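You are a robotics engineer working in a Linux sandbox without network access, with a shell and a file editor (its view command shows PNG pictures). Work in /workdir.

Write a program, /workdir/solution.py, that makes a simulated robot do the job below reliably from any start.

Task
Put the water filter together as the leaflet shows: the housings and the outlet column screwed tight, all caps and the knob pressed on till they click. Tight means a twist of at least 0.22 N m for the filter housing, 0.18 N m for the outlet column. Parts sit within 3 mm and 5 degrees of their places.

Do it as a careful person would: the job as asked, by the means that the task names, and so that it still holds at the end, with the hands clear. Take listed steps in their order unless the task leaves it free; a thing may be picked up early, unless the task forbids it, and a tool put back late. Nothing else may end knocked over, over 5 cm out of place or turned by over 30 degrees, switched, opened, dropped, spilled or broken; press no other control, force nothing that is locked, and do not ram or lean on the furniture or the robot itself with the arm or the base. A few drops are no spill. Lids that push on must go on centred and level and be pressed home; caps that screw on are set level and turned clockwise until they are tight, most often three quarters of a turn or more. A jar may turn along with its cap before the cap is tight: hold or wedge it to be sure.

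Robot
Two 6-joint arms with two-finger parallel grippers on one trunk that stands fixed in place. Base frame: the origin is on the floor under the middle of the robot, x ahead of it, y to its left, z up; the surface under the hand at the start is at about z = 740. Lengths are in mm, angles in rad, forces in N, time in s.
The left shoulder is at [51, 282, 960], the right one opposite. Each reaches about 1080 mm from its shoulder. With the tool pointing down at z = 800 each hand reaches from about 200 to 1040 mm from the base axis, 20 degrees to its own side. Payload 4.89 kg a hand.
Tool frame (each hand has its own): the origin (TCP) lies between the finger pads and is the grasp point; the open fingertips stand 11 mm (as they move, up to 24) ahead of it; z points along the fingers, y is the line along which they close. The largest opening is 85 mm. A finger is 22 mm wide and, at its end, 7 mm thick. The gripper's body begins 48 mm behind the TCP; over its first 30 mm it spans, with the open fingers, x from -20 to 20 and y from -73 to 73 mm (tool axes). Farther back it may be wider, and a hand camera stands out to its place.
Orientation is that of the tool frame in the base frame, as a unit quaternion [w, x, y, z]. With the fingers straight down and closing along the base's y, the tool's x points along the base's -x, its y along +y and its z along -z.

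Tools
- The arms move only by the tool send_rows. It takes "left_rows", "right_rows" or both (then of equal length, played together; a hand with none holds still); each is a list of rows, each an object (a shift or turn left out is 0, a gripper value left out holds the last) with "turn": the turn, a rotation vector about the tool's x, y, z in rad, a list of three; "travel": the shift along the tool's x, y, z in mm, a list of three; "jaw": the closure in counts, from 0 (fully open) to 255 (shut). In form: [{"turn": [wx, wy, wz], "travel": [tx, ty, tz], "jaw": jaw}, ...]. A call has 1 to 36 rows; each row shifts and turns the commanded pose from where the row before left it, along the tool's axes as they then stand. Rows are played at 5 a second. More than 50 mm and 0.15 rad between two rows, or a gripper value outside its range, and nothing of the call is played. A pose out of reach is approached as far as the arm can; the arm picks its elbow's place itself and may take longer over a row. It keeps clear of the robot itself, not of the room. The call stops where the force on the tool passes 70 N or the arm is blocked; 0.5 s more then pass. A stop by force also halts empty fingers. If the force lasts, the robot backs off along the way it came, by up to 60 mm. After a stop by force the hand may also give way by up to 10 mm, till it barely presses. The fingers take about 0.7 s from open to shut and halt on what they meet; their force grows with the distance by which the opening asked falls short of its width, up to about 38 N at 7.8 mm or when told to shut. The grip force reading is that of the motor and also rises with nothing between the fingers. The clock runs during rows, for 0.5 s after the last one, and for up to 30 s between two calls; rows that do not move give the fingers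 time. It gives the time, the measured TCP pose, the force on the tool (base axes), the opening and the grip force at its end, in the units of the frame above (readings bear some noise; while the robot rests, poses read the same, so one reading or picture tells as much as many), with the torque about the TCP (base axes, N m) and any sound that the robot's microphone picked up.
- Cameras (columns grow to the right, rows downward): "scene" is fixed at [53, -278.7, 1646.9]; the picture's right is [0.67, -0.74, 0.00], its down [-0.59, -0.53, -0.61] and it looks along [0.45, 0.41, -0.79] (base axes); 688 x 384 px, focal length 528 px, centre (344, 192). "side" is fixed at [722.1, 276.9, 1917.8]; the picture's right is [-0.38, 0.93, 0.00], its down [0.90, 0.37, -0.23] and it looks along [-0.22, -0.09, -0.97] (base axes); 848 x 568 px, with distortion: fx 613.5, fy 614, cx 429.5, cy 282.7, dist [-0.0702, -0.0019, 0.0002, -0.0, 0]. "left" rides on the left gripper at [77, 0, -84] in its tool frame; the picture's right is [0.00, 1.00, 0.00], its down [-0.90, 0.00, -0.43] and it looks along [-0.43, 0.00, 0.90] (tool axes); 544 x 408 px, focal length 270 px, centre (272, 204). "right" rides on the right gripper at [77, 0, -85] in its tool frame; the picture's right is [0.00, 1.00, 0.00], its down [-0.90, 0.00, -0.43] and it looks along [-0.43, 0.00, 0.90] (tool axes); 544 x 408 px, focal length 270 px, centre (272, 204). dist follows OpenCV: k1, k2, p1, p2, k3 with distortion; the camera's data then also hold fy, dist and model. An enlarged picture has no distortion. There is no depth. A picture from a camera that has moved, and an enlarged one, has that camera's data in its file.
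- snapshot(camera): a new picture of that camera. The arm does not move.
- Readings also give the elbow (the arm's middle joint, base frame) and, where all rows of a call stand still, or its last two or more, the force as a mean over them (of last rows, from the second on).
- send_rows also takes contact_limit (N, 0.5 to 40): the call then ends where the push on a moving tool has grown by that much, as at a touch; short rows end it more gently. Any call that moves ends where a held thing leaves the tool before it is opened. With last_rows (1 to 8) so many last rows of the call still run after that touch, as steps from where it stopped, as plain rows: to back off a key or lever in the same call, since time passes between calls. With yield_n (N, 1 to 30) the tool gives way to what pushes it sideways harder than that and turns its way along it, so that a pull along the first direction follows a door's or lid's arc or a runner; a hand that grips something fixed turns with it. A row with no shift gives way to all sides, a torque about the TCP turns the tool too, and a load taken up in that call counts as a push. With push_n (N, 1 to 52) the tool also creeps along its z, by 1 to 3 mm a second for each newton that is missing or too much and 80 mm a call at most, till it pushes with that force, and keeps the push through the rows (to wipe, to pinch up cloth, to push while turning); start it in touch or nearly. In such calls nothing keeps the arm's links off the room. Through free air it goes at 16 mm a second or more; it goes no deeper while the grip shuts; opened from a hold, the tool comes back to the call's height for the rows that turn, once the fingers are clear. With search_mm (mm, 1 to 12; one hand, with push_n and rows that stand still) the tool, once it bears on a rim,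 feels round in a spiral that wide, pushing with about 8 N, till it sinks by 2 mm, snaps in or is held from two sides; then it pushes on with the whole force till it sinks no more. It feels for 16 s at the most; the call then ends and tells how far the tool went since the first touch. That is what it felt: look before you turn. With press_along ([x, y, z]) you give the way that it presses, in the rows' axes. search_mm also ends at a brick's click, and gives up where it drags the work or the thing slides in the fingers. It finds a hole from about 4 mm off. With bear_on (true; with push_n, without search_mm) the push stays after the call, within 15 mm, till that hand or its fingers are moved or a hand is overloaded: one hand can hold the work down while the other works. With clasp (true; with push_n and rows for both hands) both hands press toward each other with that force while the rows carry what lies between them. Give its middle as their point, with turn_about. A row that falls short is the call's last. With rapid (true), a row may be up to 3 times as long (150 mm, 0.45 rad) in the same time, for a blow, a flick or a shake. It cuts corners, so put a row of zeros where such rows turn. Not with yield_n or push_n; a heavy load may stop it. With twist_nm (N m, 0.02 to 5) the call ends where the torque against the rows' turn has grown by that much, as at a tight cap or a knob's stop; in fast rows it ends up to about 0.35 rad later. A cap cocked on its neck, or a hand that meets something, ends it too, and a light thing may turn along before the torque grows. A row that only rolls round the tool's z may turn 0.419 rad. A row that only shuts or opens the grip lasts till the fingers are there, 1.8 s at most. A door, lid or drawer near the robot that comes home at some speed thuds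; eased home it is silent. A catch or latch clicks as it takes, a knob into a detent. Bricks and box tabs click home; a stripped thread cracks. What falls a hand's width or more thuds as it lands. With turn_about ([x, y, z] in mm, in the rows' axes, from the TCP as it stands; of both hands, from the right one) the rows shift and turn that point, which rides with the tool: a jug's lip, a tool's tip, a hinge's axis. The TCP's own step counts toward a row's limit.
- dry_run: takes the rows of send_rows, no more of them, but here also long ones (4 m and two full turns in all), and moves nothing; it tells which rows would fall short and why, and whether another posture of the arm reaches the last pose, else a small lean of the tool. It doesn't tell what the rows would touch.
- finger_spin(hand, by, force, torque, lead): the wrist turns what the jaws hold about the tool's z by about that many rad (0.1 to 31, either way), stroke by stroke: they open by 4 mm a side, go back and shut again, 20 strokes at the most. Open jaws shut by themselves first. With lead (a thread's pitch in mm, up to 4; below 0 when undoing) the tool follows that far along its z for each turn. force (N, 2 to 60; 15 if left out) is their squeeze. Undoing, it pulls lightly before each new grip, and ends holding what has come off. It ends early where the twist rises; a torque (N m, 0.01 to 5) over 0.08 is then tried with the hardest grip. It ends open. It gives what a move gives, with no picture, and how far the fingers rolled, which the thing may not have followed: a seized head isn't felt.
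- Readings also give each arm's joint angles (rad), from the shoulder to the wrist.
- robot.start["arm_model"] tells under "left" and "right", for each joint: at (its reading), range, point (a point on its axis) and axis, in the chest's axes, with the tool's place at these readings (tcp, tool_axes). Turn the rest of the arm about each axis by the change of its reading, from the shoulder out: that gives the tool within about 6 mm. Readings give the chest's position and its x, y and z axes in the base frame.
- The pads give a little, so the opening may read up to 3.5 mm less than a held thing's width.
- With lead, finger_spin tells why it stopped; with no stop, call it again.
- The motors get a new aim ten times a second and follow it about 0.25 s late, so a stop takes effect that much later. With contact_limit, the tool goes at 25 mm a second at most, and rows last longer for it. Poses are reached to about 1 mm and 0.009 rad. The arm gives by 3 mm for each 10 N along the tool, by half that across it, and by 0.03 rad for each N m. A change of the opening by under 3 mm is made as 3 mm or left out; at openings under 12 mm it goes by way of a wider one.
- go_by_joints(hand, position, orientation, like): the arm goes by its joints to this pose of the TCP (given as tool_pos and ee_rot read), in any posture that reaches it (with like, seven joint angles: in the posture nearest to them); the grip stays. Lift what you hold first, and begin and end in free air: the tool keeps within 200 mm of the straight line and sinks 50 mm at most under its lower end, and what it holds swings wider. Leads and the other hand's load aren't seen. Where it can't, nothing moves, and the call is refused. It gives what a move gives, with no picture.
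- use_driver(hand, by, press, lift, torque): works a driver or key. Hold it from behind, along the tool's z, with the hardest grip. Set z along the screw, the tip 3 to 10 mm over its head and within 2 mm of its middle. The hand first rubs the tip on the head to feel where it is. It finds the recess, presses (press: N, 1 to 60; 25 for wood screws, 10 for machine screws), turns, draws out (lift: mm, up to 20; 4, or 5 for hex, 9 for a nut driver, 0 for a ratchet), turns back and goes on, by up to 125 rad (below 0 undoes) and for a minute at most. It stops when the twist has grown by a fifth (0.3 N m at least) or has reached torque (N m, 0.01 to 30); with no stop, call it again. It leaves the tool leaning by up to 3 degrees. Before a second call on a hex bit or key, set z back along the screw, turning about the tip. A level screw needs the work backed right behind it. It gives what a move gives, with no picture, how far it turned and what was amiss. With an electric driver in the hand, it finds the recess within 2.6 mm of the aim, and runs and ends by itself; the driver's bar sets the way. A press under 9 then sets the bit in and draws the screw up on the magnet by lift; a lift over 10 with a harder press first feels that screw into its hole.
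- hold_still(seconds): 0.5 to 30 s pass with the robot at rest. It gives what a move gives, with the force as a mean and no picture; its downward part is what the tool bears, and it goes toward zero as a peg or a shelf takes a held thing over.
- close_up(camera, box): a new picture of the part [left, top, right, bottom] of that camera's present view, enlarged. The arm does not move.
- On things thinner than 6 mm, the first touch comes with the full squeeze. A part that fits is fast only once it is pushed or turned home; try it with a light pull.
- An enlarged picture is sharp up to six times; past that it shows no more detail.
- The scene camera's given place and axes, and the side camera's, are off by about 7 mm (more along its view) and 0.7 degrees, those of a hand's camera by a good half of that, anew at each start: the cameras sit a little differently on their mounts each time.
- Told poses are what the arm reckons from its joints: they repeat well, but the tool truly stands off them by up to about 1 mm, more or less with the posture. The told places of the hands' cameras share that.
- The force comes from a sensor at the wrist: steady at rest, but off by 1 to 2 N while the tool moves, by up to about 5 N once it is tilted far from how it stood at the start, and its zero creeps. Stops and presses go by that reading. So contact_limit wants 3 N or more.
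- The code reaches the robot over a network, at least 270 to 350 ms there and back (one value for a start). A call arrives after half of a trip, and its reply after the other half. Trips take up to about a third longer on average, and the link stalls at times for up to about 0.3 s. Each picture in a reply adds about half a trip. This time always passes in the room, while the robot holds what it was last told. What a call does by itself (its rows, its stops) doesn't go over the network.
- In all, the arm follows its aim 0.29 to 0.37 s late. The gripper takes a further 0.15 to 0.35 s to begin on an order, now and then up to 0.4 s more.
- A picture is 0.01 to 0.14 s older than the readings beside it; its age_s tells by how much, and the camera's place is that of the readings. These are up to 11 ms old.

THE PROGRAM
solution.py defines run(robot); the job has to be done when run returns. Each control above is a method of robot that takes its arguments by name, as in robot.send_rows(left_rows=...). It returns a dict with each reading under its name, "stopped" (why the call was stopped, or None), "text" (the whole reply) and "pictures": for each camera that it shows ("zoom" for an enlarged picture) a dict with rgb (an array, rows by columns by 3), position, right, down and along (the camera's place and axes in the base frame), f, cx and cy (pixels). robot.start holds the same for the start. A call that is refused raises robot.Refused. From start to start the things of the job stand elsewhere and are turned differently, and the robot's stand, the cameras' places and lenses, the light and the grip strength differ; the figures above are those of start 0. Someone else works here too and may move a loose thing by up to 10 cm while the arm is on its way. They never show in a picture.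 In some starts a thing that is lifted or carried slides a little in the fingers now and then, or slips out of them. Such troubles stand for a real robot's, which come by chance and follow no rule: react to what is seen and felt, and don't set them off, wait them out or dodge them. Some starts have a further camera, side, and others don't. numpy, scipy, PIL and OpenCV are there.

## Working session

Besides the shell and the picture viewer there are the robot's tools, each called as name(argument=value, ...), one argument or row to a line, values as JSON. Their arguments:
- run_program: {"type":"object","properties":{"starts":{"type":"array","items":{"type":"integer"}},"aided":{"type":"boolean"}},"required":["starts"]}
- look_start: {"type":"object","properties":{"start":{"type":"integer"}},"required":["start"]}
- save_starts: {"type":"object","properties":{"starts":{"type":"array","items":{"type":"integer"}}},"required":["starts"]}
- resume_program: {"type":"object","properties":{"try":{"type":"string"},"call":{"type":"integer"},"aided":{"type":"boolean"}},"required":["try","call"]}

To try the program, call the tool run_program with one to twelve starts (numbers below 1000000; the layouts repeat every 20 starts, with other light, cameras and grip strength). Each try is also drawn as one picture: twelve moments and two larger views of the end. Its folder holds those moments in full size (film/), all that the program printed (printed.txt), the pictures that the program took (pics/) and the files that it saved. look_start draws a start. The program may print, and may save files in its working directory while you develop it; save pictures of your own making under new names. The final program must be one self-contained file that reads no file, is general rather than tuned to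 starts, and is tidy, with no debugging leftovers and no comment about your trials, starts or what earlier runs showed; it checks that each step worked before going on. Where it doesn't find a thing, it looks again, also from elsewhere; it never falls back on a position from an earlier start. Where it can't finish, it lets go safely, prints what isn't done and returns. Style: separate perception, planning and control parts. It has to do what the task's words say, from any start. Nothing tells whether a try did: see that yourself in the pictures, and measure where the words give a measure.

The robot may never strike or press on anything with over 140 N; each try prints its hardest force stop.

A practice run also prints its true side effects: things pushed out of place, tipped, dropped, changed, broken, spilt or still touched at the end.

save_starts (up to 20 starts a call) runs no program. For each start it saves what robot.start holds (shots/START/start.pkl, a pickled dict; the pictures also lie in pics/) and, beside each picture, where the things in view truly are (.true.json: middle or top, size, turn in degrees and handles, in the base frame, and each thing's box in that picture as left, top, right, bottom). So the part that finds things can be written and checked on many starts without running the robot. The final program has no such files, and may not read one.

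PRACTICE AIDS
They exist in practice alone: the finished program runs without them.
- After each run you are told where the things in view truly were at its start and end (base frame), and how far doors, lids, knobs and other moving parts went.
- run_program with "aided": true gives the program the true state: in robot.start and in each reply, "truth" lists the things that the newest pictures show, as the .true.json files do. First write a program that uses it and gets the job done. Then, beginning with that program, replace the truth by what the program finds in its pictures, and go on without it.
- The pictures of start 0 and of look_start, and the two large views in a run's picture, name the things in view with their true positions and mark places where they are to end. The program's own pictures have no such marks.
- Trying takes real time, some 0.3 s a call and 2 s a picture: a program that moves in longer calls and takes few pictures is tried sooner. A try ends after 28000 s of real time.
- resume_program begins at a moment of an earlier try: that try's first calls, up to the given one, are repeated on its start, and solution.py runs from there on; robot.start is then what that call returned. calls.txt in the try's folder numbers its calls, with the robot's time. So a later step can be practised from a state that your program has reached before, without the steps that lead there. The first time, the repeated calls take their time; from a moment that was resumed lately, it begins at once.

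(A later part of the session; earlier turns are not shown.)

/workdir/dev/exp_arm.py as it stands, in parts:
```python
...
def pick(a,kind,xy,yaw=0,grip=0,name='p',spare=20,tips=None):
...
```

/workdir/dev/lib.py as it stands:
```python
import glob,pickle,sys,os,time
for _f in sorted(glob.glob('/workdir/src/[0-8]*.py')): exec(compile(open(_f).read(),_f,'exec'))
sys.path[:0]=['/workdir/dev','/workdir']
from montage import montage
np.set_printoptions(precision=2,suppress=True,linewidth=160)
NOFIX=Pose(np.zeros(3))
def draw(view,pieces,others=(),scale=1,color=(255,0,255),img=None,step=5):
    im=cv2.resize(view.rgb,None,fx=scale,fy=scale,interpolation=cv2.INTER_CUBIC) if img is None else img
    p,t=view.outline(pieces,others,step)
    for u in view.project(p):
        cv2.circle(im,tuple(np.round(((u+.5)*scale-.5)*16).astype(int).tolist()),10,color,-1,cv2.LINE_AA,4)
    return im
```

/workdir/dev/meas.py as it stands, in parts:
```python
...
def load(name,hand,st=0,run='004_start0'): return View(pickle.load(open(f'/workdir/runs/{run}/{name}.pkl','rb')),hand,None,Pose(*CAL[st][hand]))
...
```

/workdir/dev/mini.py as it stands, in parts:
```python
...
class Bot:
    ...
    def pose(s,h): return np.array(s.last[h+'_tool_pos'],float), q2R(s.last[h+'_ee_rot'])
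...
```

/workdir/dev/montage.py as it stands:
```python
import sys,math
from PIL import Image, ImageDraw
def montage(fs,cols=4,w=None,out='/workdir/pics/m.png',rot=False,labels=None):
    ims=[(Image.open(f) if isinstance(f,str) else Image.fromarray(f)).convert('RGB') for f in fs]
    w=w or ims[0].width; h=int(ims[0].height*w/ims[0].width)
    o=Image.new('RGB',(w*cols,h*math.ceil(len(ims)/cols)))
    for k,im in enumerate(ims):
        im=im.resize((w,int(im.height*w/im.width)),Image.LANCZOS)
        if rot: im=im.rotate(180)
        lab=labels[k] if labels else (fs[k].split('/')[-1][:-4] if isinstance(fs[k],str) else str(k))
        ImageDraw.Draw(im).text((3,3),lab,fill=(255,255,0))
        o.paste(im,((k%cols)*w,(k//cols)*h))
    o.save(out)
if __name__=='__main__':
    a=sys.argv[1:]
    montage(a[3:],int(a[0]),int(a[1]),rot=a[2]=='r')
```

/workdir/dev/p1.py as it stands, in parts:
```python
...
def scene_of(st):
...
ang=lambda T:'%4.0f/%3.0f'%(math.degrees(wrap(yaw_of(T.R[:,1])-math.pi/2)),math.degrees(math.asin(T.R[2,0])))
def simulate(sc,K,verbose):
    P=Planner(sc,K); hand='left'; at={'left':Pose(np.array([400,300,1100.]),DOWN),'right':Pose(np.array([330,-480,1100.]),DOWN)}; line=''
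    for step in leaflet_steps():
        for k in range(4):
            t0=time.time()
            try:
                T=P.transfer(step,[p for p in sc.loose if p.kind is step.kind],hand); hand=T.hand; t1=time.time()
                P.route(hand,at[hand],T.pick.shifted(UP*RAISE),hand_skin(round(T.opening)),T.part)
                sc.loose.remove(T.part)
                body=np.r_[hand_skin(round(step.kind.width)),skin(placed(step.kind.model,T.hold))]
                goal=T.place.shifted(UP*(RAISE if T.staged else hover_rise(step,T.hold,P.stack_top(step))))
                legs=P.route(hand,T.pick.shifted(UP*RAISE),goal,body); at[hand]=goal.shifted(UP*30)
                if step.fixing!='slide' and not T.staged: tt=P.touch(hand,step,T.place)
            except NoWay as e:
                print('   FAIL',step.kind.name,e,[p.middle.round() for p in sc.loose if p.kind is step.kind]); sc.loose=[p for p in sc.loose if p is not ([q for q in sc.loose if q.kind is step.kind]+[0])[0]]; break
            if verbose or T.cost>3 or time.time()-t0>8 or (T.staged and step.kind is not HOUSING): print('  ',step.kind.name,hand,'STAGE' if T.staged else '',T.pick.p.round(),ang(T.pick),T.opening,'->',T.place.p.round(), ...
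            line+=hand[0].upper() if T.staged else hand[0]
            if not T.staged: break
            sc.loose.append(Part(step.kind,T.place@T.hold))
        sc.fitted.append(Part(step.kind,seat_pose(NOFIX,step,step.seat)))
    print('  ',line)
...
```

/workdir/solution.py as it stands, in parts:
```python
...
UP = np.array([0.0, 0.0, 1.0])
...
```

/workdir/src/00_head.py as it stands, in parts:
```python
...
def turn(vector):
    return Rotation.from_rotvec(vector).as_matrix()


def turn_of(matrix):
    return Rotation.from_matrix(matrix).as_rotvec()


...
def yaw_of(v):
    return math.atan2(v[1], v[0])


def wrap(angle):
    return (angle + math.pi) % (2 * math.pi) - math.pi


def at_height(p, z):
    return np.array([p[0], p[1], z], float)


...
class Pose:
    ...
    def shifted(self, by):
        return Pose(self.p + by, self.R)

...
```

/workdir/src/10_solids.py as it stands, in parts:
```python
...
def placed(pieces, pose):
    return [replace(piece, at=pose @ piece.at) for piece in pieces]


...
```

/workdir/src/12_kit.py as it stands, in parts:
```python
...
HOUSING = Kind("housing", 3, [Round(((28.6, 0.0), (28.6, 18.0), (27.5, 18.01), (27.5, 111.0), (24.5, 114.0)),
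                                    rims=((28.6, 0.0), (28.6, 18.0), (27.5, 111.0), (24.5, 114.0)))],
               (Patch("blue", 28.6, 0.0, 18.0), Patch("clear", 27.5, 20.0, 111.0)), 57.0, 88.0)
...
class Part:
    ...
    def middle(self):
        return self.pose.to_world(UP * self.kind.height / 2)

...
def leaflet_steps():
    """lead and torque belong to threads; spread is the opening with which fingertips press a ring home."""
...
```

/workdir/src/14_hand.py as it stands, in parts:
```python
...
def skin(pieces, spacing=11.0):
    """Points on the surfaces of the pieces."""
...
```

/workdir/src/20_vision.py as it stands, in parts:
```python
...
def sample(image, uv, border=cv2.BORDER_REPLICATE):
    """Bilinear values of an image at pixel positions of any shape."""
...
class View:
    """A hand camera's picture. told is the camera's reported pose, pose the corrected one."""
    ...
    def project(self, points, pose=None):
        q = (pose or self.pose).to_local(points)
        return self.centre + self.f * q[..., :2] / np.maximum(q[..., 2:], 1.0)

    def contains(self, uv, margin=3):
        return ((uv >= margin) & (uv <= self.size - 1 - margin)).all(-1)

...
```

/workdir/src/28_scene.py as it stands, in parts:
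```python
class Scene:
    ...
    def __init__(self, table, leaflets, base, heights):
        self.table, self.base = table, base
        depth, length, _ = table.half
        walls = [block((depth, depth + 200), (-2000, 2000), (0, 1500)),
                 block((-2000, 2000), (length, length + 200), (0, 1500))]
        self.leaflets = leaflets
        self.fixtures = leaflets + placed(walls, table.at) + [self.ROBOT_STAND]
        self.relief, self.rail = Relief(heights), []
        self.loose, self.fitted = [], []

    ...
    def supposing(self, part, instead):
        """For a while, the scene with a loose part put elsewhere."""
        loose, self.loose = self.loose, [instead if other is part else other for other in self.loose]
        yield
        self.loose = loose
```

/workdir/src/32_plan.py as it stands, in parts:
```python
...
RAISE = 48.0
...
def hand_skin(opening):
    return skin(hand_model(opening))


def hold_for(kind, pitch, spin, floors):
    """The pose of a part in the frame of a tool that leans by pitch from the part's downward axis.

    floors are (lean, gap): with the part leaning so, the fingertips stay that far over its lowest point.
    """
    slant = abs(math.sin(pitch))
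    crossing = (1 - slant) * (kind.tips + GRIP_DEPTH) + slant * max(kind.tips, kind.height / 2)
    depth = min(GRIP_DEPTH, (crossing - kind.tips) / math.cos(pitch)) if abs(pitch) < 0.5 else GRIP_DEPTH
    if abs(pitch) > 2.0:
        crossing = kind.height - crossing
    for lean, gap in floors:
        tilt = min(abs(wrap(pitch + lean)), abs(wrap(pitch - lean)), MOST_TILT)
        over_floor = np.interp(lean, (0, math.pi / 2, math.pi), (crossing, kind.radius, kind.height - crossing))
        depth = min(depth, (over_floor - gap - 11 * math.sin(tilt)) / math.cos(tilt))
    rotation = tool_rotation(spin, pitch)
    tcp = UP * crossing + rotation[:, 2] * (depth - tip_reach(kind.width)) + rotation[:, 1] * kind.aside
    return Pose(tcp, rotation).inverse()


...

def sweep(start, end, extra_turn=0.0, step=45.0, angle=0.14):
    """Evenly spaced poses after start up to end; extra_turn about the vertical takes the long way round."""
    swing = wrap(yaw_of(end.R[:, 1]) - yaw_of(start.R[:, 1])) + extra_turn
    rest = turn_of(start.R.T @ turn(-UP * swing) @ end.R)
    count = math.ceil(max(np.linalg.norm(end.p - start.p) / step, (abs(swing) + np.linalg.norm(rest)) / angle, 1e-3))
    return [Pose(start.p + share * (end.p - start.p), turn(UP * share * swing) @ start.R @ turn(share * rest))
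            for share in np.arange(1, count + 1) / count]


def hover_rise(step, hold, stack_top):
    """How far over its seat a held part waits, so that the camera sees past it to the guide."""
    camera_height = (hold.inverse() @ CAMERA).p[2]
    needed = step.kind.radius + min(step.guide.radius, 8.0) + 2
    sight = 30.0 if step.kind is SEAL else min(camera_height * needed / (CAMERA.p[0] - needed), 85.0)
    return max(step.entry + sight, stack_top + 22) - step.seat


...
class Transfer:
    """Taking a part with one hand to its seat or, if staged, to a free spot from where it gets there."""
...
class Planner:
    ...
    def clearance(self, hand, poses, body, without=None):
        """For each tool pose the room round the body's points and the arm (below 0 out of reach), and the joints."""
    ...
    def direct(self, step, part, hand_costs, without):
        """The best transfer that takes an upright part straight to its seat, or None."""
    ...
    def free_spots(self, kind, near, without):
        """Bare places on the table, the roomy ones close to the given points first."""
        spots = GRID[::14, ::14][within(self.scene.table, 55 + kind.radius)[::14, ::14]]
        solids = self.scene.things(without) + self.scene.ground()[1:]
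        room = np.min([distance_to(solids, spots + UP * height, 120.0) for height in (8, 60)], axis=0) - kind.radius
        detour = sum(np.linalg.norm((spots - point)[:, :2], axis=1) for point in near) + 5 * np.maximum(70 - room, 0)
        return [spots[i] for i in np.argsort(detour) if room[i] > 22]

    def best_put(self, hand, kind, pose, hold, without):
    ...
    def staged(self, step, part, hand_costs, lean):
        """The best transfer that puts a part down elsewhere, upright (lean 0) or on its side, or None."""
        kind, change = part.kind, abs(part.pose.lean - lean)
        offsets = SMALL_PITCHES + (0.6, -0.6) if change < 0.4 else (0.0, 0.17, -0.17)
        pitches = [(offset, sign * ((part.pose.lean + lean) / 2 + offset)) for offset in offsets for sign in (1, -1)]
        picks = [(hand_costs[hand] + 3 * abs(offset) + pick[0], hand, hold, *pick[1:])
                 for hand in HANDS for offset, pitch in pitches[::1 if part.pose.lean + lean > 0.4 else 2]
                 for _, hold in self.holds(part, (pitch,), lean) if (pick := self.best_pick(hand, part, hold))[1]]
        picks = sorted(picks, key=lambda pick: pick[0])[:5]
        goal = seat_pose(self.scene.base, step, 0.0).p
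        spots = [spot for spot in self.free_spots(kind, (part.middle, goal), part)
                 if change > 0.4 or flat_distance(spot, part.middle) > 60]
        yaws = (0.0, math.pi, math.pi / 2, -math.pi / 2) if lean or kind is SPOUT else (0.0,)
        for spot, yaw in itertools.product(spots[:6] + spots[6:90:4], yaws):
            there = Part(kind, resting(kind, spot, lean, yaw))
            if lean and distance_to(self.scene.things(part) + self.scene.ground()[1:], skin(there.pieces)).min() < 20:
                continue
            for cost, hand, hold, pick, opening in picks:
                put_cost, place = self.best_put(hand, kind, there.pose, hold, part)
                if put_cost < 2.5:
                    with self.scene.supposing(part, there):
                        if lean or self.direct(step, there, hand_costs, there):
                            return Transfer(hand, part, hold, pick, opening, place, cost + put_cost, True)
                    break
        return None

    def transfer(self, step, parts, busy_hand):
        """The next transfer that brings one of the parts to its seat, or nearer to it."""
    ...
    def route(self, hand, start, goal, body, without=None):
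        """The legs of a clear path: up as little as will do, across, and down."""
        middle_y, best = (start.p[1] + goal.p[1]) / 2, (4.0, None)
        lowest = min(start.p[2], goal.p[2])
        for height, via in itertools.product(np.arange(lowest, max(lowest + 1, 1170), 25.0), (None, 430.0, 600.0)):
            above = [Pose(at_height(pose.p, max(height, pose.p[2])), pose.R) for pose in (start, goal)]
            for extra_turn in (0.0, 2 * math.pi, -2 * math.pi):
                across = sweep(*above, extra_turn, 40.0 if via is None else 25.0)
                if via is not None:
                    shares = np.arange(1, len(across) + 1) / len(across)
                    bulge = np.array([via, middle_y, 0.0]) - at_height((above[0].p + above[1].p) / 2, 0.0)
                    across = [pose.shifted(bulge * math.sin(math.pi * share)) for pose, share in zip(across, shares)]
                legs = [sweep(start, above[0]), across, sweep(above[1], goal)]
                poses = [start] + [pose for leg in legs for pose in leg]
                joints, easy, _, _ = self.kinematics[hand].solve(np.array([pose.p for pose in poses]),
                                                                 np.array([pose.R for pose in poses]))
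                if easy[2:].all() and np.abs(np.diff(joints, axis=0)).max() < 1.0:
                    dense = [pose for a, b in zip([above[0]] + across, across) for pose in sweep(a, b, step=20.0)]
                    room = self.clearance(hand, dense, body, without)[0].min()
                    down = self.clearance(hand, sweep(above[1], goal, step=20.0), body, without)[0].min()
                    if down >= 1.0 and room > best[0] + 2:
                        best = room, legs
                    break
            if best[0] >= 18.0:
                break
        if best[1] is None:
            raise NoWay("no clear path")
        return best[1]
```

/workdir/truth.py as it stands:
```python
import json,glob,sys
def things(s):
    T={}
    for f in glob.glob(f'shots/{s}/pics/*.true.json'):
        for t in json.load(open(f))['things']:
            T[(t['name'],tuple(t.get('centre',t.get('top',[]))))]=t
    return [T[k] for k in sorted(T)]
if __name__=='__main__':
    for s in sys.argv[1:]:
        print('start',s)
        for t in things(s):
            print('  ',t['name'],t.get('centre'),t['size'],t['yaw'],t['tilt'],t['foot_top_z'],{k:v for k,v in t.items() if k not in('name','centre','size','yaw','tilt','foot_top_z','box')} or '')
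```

```bash
cd /workdir; cat > /tmp/d.py <<'E'
import sys; sys.argv=sys.argv[:1]
exec(open('/workdir/dev/p1.py').read())
sc,K=scene_of(0); P=Planner(sc,K)
sc.loose=[p for p in sc.loose if p.kind is HOUSING and p.middle[0]>500]
step=leaflet_steps()[14]
T=P.transfer(step,sc.loose,'left'); print(T.pick.p,ang(T.pick),T.place.p,ang(T.place))
sc.loose.remove(T.part)
body=np.r_[hand_skin(57),skin(placed(step.kind.model,T.hold))]
for z in (48,100,200):
    ps=[T.pick.shifted(UP*z)]+sweep(T.pick.shifted(UP*z),T.place.shifted(UP*z))
    r,j=P.clearance('left',ps,body); print(r); print(j[::3])
E
python3 /tmp/d.py
```

```text
[574.01 585.31 772.95]  106/-35 [579.47 603.8  833.84]  -15/ 55
[ 25.    25.    25.    25.    25.    25.    25.    25.    25.    25.    25.    20.86  10.66   1.05  -7.75 -15.49 -21.95 -26.92 -30.23 -31.74 -31.37 -29.09
 -24.9  -18.88 -11.14  -1.81   8.89  20.77]
[[-0.3   0.5   2.01  2.53  2.19  1.53]
 [-0.38  0.42  2.09  2.67  1.98  1.19]
 [-0.47  0.37  2.1   2.63  1.78  0.88]
 [-0.55  0.34  2.04  2.46  1.62  0.59]
 [-0.58  0.37  1.93  2.22  1.54  0.32]
 [-0.59  0.43  1.78  1.95  1.55  0.08]
 [-0.56  0.52  1.61  1.7   1.62 -0.11]
 [-0.5   0.61  1.45  1.48  1.74 -0.25]
 [-0.44  0.7   1.33  1.3   1.89 -0.35]
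 [-0.37  0.76  1.27  1.17  2.07 -0.4 ]]
[ 25.    25.    25.    25.    25.    25.    25.    25.    25.    25.    25.    20.86  10.66   1.05  -7.75 -15.49 -21.95 -26.92 -30.23 -31.74 -31.37 -29.09
 -24.9  -18.88 -11.14  -1.81   8.89  20.77]
[[-0.3   0.4   1.98  2.4   2.19  1.53]
 [-0.38  0.32  2.05  2.53  1.98  1.19]
 [-0.47  0.26  2.06  2.49  1.78  0.88]
 [-0.55  0.25  1.99  2.32  1.62  0.59]
 [-0.58  0.29  1.88  2.08  1.54  0.32]
 [-0.59  0.36  1.72  1.82  1.55  0.08]
 [-0.56  0.46  1.55  1.58  1.62 -0.11]
 [-0.5   0.56  1.39  1.37  1.74 -0.25]
 [-0.44  0.65  1.28  1.2   1.89 -0.35]
 [-0.37  0.71  1.21  1.07  2.07 -0.4 ]]
[ 25.    25.    25.    25.    25.    25.    25.    25.    25.    25.    25.    20.86  10.66   1.05  -7.75 -15.49 -21.95 -26.92 -30.23 -31.74 -31.37 -29.09
 -24.9  -18.88 -11.14  -1.81   8.89  20.77]
[[-0.3   0.24  1.88  2.14  2.19  1.53]
 [-0.38  0.16  1.94  2.26  1.98  1.19]
 [-0.47  0.12  1.93  2.21  1.78  0.88]
 [-0.55  0.12  1.86  2.05  1.62  0.59]
 [-0.58  0.18  1.73  1.83  1.54  0.32]
 [-0.59  0.27  1.56  1.58  1.55  0.08]
 [-0.56  0.38  1.39  1.34  1.62 -0.11]
 [-0.5   0.49  1.23  1.14  1.74 -0.25]
 [-0.44  0.59  1.11  0.97  1.89 -0.35]
 [-0.37  0.65  1.06  0.85  2.07 -0.4 ]]
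```

```bash
cd /workdir; python3 - <<'E'
s=open('/workdir/src/32_plan.py').read()
s=s.replace('''        middle_y, best = (start.p[1] + goal.p[1]) / 2, (4.0, None)
        lowest = min(start.p[2], goal.p[2])
        for height, via in itertools.product(np.arange(lowest, max(lowest + 1, 1170), 25.0), (None, 430.0, 600.0)):
''','''        middle, lowest, best = (start.p + goal.p) / 2, min(start.p[2], goal.p[2]), (4.0, None)
        inward = min(self.scene.left_wall - 330 - middle[1], 0.0)
        bulges = np.array([(0, 0, 0), (430 - middle[0], inward, 0), (600 - middle[0], inward, 0)])
        for height, bulge in itertools.product(np.arange(lowest, max(lowest + 1, 1170), 25.0), bulges):
''')
s=s.replace('''                across = sweep(*above, extra_turn, 40.0 if via is None else 25.0)
                if via is not None:
                    shares = np.arange(1, len(across) + 1) / len(across)
                    bulge = np.array([via, middle_y, 0.0]) - at_height((above[0].p + above[1].p) / 2, 0.0)
                    across = [pose.shifted(bulge * math.sin(math.pi * share)) for pose, share in zip(across, shares)]
                legs = [sweep(start, above[0]), across, sweep(above[1], goal)]
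''','''                across = sweep(*above, extra_turn, bulge=bulge)
                legs = [sweep(start, above[0]), across, sweep(above[1], goal)]
''')
i,j=s.index('def sweep'),s.index('def hover_rise')
s=s[:i]+'''def sweep(start, end, extra_turn=0.0, step=45.0, bulge=np.zeros(3)):
    """Poses after start up to end, a row apart; extra_turn about the vertical takes the long way round."""
    swing = wrap(yaw_of(end.R[:, 1]) - yaw_of(start.R[:, 1])) + extra_turn
    rest = turn_of(start.R.T @ turn(-UP * swing) @ end.R)
    length = np.linalg.norm(end.p - start.p) + math.pi * np.linalg.norm(bulge)
    count = math.ceil(max(length / step, (abs(swing) + np.linalg.norm(rest)) / 0.14, 1e-3))
    return [Pose(start.p + share * (end.p - start.p) + math.sin(math.pi * share) * bulge,
                 turn(UP * share * swing) @ start.R @ turn(share * rest)) for share in np.arange(1, count + 1) / count]


'''+s[j:]
s=s.replace('''        detour = sum(np.linalg.norm((spots - point)[:, :2], axis=1) for point in near) + 5 * np.maximum(70 - room, 0)
''','''        detour = sum(np.linalg.norm((spots - point)[:, :2], axis=1) for point in near)
        detour += 5 * np.maximum(70 - room, 0) + 2 * np.maximum(spots[:, 1] - self.scene.left_wall + 260, 0)
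''')
s=s.replace('''                if put_cost < 2.5:
                    with self.scene.supposing(part, there):
                        if lean or self.direct(step, there, hand_costs, there):
                            return Transfer(hand, part, hold, pick, opening, place, cost + put_cost, True)
                    break
''','''                if put_cost < 2.5:
                    with self.scene.supposing(part, there), contextlib.suppress(NoWay):
                        if lean or self.direct(step, there, hand_costs, there):
                            ends = (pose.shifted(UP * RAISE) for pose in (pick, place))
                            self.route(hand, *ends, loaded_skin(kind, hold), there)
                            return Transfer(hand, part, hold, pick, opening, place, cost + put_cost, True)
                    break
''')
s=s.replace('''def hold_for(''','''def loaded_skin(kind, hold):
    return np.r_[hand_skin(round(kind.width)), skin(placed(kind.model, hold))]


def hold_for(''')
open('/workdir/src/32_plan.py','w').write(s)
s=open('/workdir/src/28_scene.py').read()
s=s.replace("        self.leaflets = leaflets\n","        self.leaflets, self.left_wall = leaflets, table.at.p[1] + length\n")
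open('/workdir/src/28_scene.py','w').write(s)
s=open('/workdir/dev/p1.py').read()
s=s.replace("; sc.loose=[p for p in sc.loose if p is not ([q for q in sc.loose if q.kind is step.kind]+[0])[0]]; break","; break")
open('/workdir/dev/p1.py','w').write(s)
E
export OMP_NUM_THREADS=1 OPENBLAS_NUM_THREADS=1; (python3 dev/p1.py 0 1 2 3 4 > /tmp/a.txt 2>&1 &  python3 dev/p1.py 5 6 7 8 9 > /tmp/b.txt 2>&1; wait); cat /tmp/a.txt /tmp/b.txt
```

```text
start 0 
   lllllllllllllLlLlLLlllrr
   t=31
start 1 
   FAIL resin cartridge no clear path [array([470., 657., 775.])]
   retainer cap left  [ 424. -201.  767.]  -90/-20 49.0 -> [582. 129. 887.]  -15/-20 cost 3.6 z 933 t 1.8 0.2  -15/  0
   llllllllllllLlLLlLLlllll
   t=33
start 2 
   inlet cap right  [786. -89. 767.]   90/-11 40.0 -> [588.  -7. 799.]   45/-11 cost 3.4 z 840 t 1.7 3.5   45/  0
   outlet column right STAGE [ 752. -169.  856.]   15/  0 46.5 -> [715. -95. 857.]   15/  0 cost 0.4 z 905 t 2.6 1.6 
   rrrrlllllllllLlLlLLllRlll
   t=41
start 3 
   lllllllllllllRlLLlLlllll
   t=25
start 4 
   lllllllrlrrllLlLLlLLlllll
   t=35
start 5 
   FAIL housing no clear path [array([615., 438., 769.]), array([519., 473., 769.])]
   FAIL housing no clear path [array([615., 438., 769.]), array([519., 473., 769.])]
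   lllllllllllllLllllr
   t=37
start 6 
   lllllllllllllLlLlLLlllll
   t=26
start 7 
   FAIL carbon cartridge no grasp reaches the carbon cartridge [array([193., 272., 777.])]
   lllrllllllllLlLLlLLlllrr
   t=38
start 8 
   lllllllllllllLlLlLlllll
   t=27
start 9 
   lllllllllllllLlLlLLlllll
   t=25
```

```bash
cd /workdir; python3 truth.py 7 | grep -E "cartridge|housing \["; python3 - <<'E'
exec(open('/workdir/dev/lib.py').read())
D=pickle.load(open(f'/workdir/runs/006_start7/data.pkl','rb'))
o=[np.asarray(D['survey'][i][1]['rgb']) for i in (2,3,7)]+[np.asarray(p['rgb']) for k,p in D['start']['pictures'].items()]
print(list(D['start']['pictures']),D['start']['chest position'],D['start']['chest axes'])
montage(o[:6],3,600)
import glob
for st in range(20):
    s=pickle.load(open(f'/workdir/shots/{st}/start.pkl','rb')); print(st,s['chest position'],end='; ')
E
```

```text
   carbon cartridge [194.0, 273.0, 776.0] [40.0, 40.0, 72.0] -28.0 0 [740.0, 812.0] 
   filter housing [292.0, 570.0, 769.0] [58.0, 58.0, 114.0] 165.0 90 [739.0, 798.0] 
   filter housing [484.0, 495.0, 769.0] [58.0, 58.0, 114.0] -148.0 90 [739.0, 798.0] 
   resin cartridge [329.0, 486.0, 776.0] [40.0, 40.0, 72.0] -10.0 0 [740.0, 812.0] 
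   sediment cartridge [637.0, 508.0, 776.0] [40.0, 40.0, 72.0] 21.0 0 [740.0, 812.0] 
['scene', 'right', 'left', 'side'] [-0.1, 0.0, 959.7] [[1.0, 0.0, 0.0], [0.0, 1.0, 0.0], [0.0, 0.0, 1.0]]
0 [-0.0, 0.1, 960.0]; 1 [0.1, -0.1, 960.1]; 2 [0.0, 0.0, 959.9]; 3 [0.2, 0.1, 960.1]; 4 [-0.1, 0.1, 960.0]; 5 [0.1, 0.1, 959.9]; 6 [-0.1, 0.0, 960.1]; 7 [-0.1, 0.0, 959.7]; 8 [0.0, 0.2, 960.0]; 9 [0.0, -0.0, 959.8]; 10 [-0.0, -0.1, 960.0]; 11 [-0.1, -0.0, 959.8]; 12 [-0.0, 0.0, 960.0]; 13 [0.1, -0.0, 960.2]; 14 [0.0, 0.1, 960.0]; 15 [0.0, -0.0, 960.1]; 16 [0.1, 0.1, 960.0]; 17 [-0.0, 0.0, 960.0]; 18 [0.1, -0.1, 960.1]; 19 [-0.1, -0.0, 960.0]; 
```

View /workdir/pics/m.png

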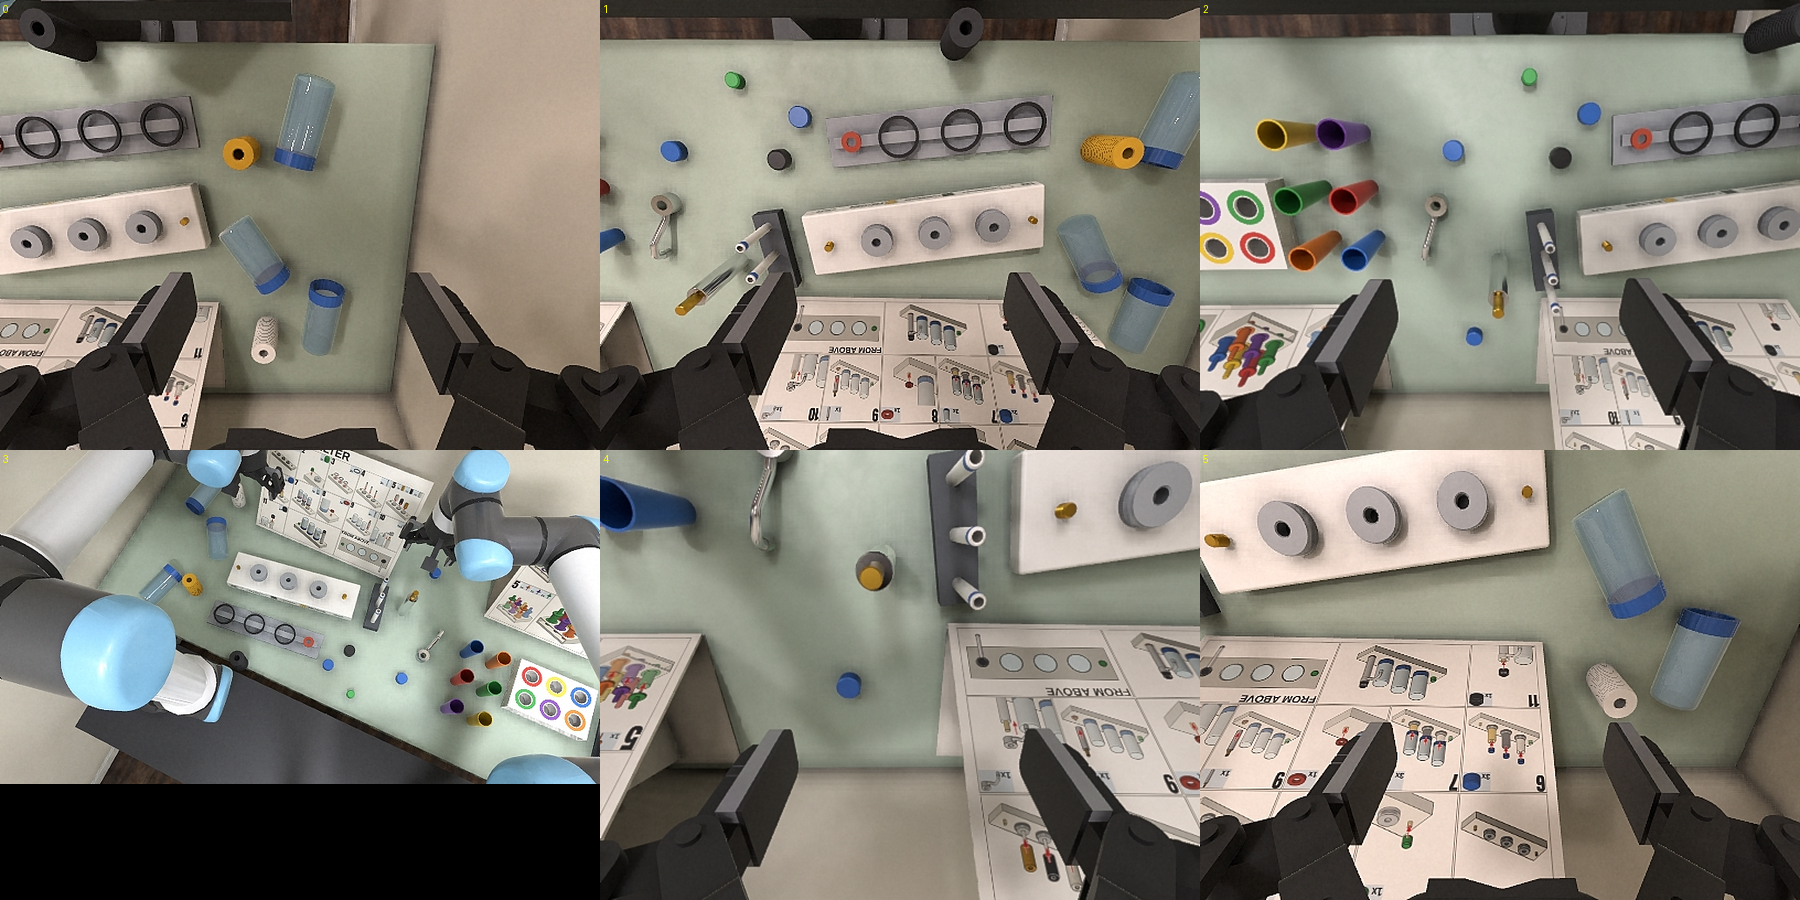

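```bash
cd /workdir; python3 - <<'E'
exec(open('/workdir/dev/lib.py').read())
CAL=pickle.load(open('/workdir/dev/cal.pkl','rb'))
for st in (0,4,7,9):
    D=pickle.load(open(f'/workdir/runs/006_start{st}/data.pkl','rb'))
    for i in (3,7):
        h,p,r=D['survey'][i]; v=View(p,h,Pose(*CAL[st][h]))
        xs=np.arange(140,200,2.); P=np.array([[[x,v.pose.p[1]+dy,797.5] for dy in range(-25,26,5)] for x in xs])
        print(st,h,' '.join('%d:%d'%(x,a) for x,a in zip(xs,sample(v.rgb.astype(np.float32),v.project(P)).mean((1,2))) if v.contains(v.project(np.array([x,v.pose.p[1],797.5])),0)))
E
```

```text
0 left 158:63 160:63 162:64 164:27 166:21 168:21 170:21 172:21 174:21 176:22 178:22 180:24 182:39 184:40 186:40 188:40 190:40 192:39 194:38 196:38 198:37
0 right 172:20 174:21 176:21 178:21 180:21 182:30 184:33 186:32 188:30 190:31 192:30 194:30 196:30 198:29
4 left 164:28 166:27 168:27 170:28 172:28 174:28 176:28 178:27 180:33 182:45 184:44 186:43 188:43 190:43 192:43 194:42 196:42 198:41
4 right 164:27 166:26 168:26 170:26 172:27 174:27 176:26 178:25 180:27 182:34 184:32 186:32 188:32 190:32 192:32 194:32 196:34 198:35
7 left 164:35 166:35 168:35 170:35 172:36 174:36 176:36 178:34 180:43 182:59 184:59 186:58 188:58 190:59 192:56 194:59 196:56 198:56
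7 right 172:33 174:35 176:34 178:33 180:29 182:48 184:46 186:47 188:46 190:46 192:46 194:47 196:47 198:46
9 left 164:23 166:23 168:23 170:23 172:23 174:24 176:24 178:25 180:39 182:42 184:41 186:40 188:40 190:40 192:40 194:39 196:38 198:37
9 right 170:30 172:30 174:30 176:31 178:31 180:30 182:42 184:41 186:41 188:40 190:41 192:40 194:40 196:40 198:39
```

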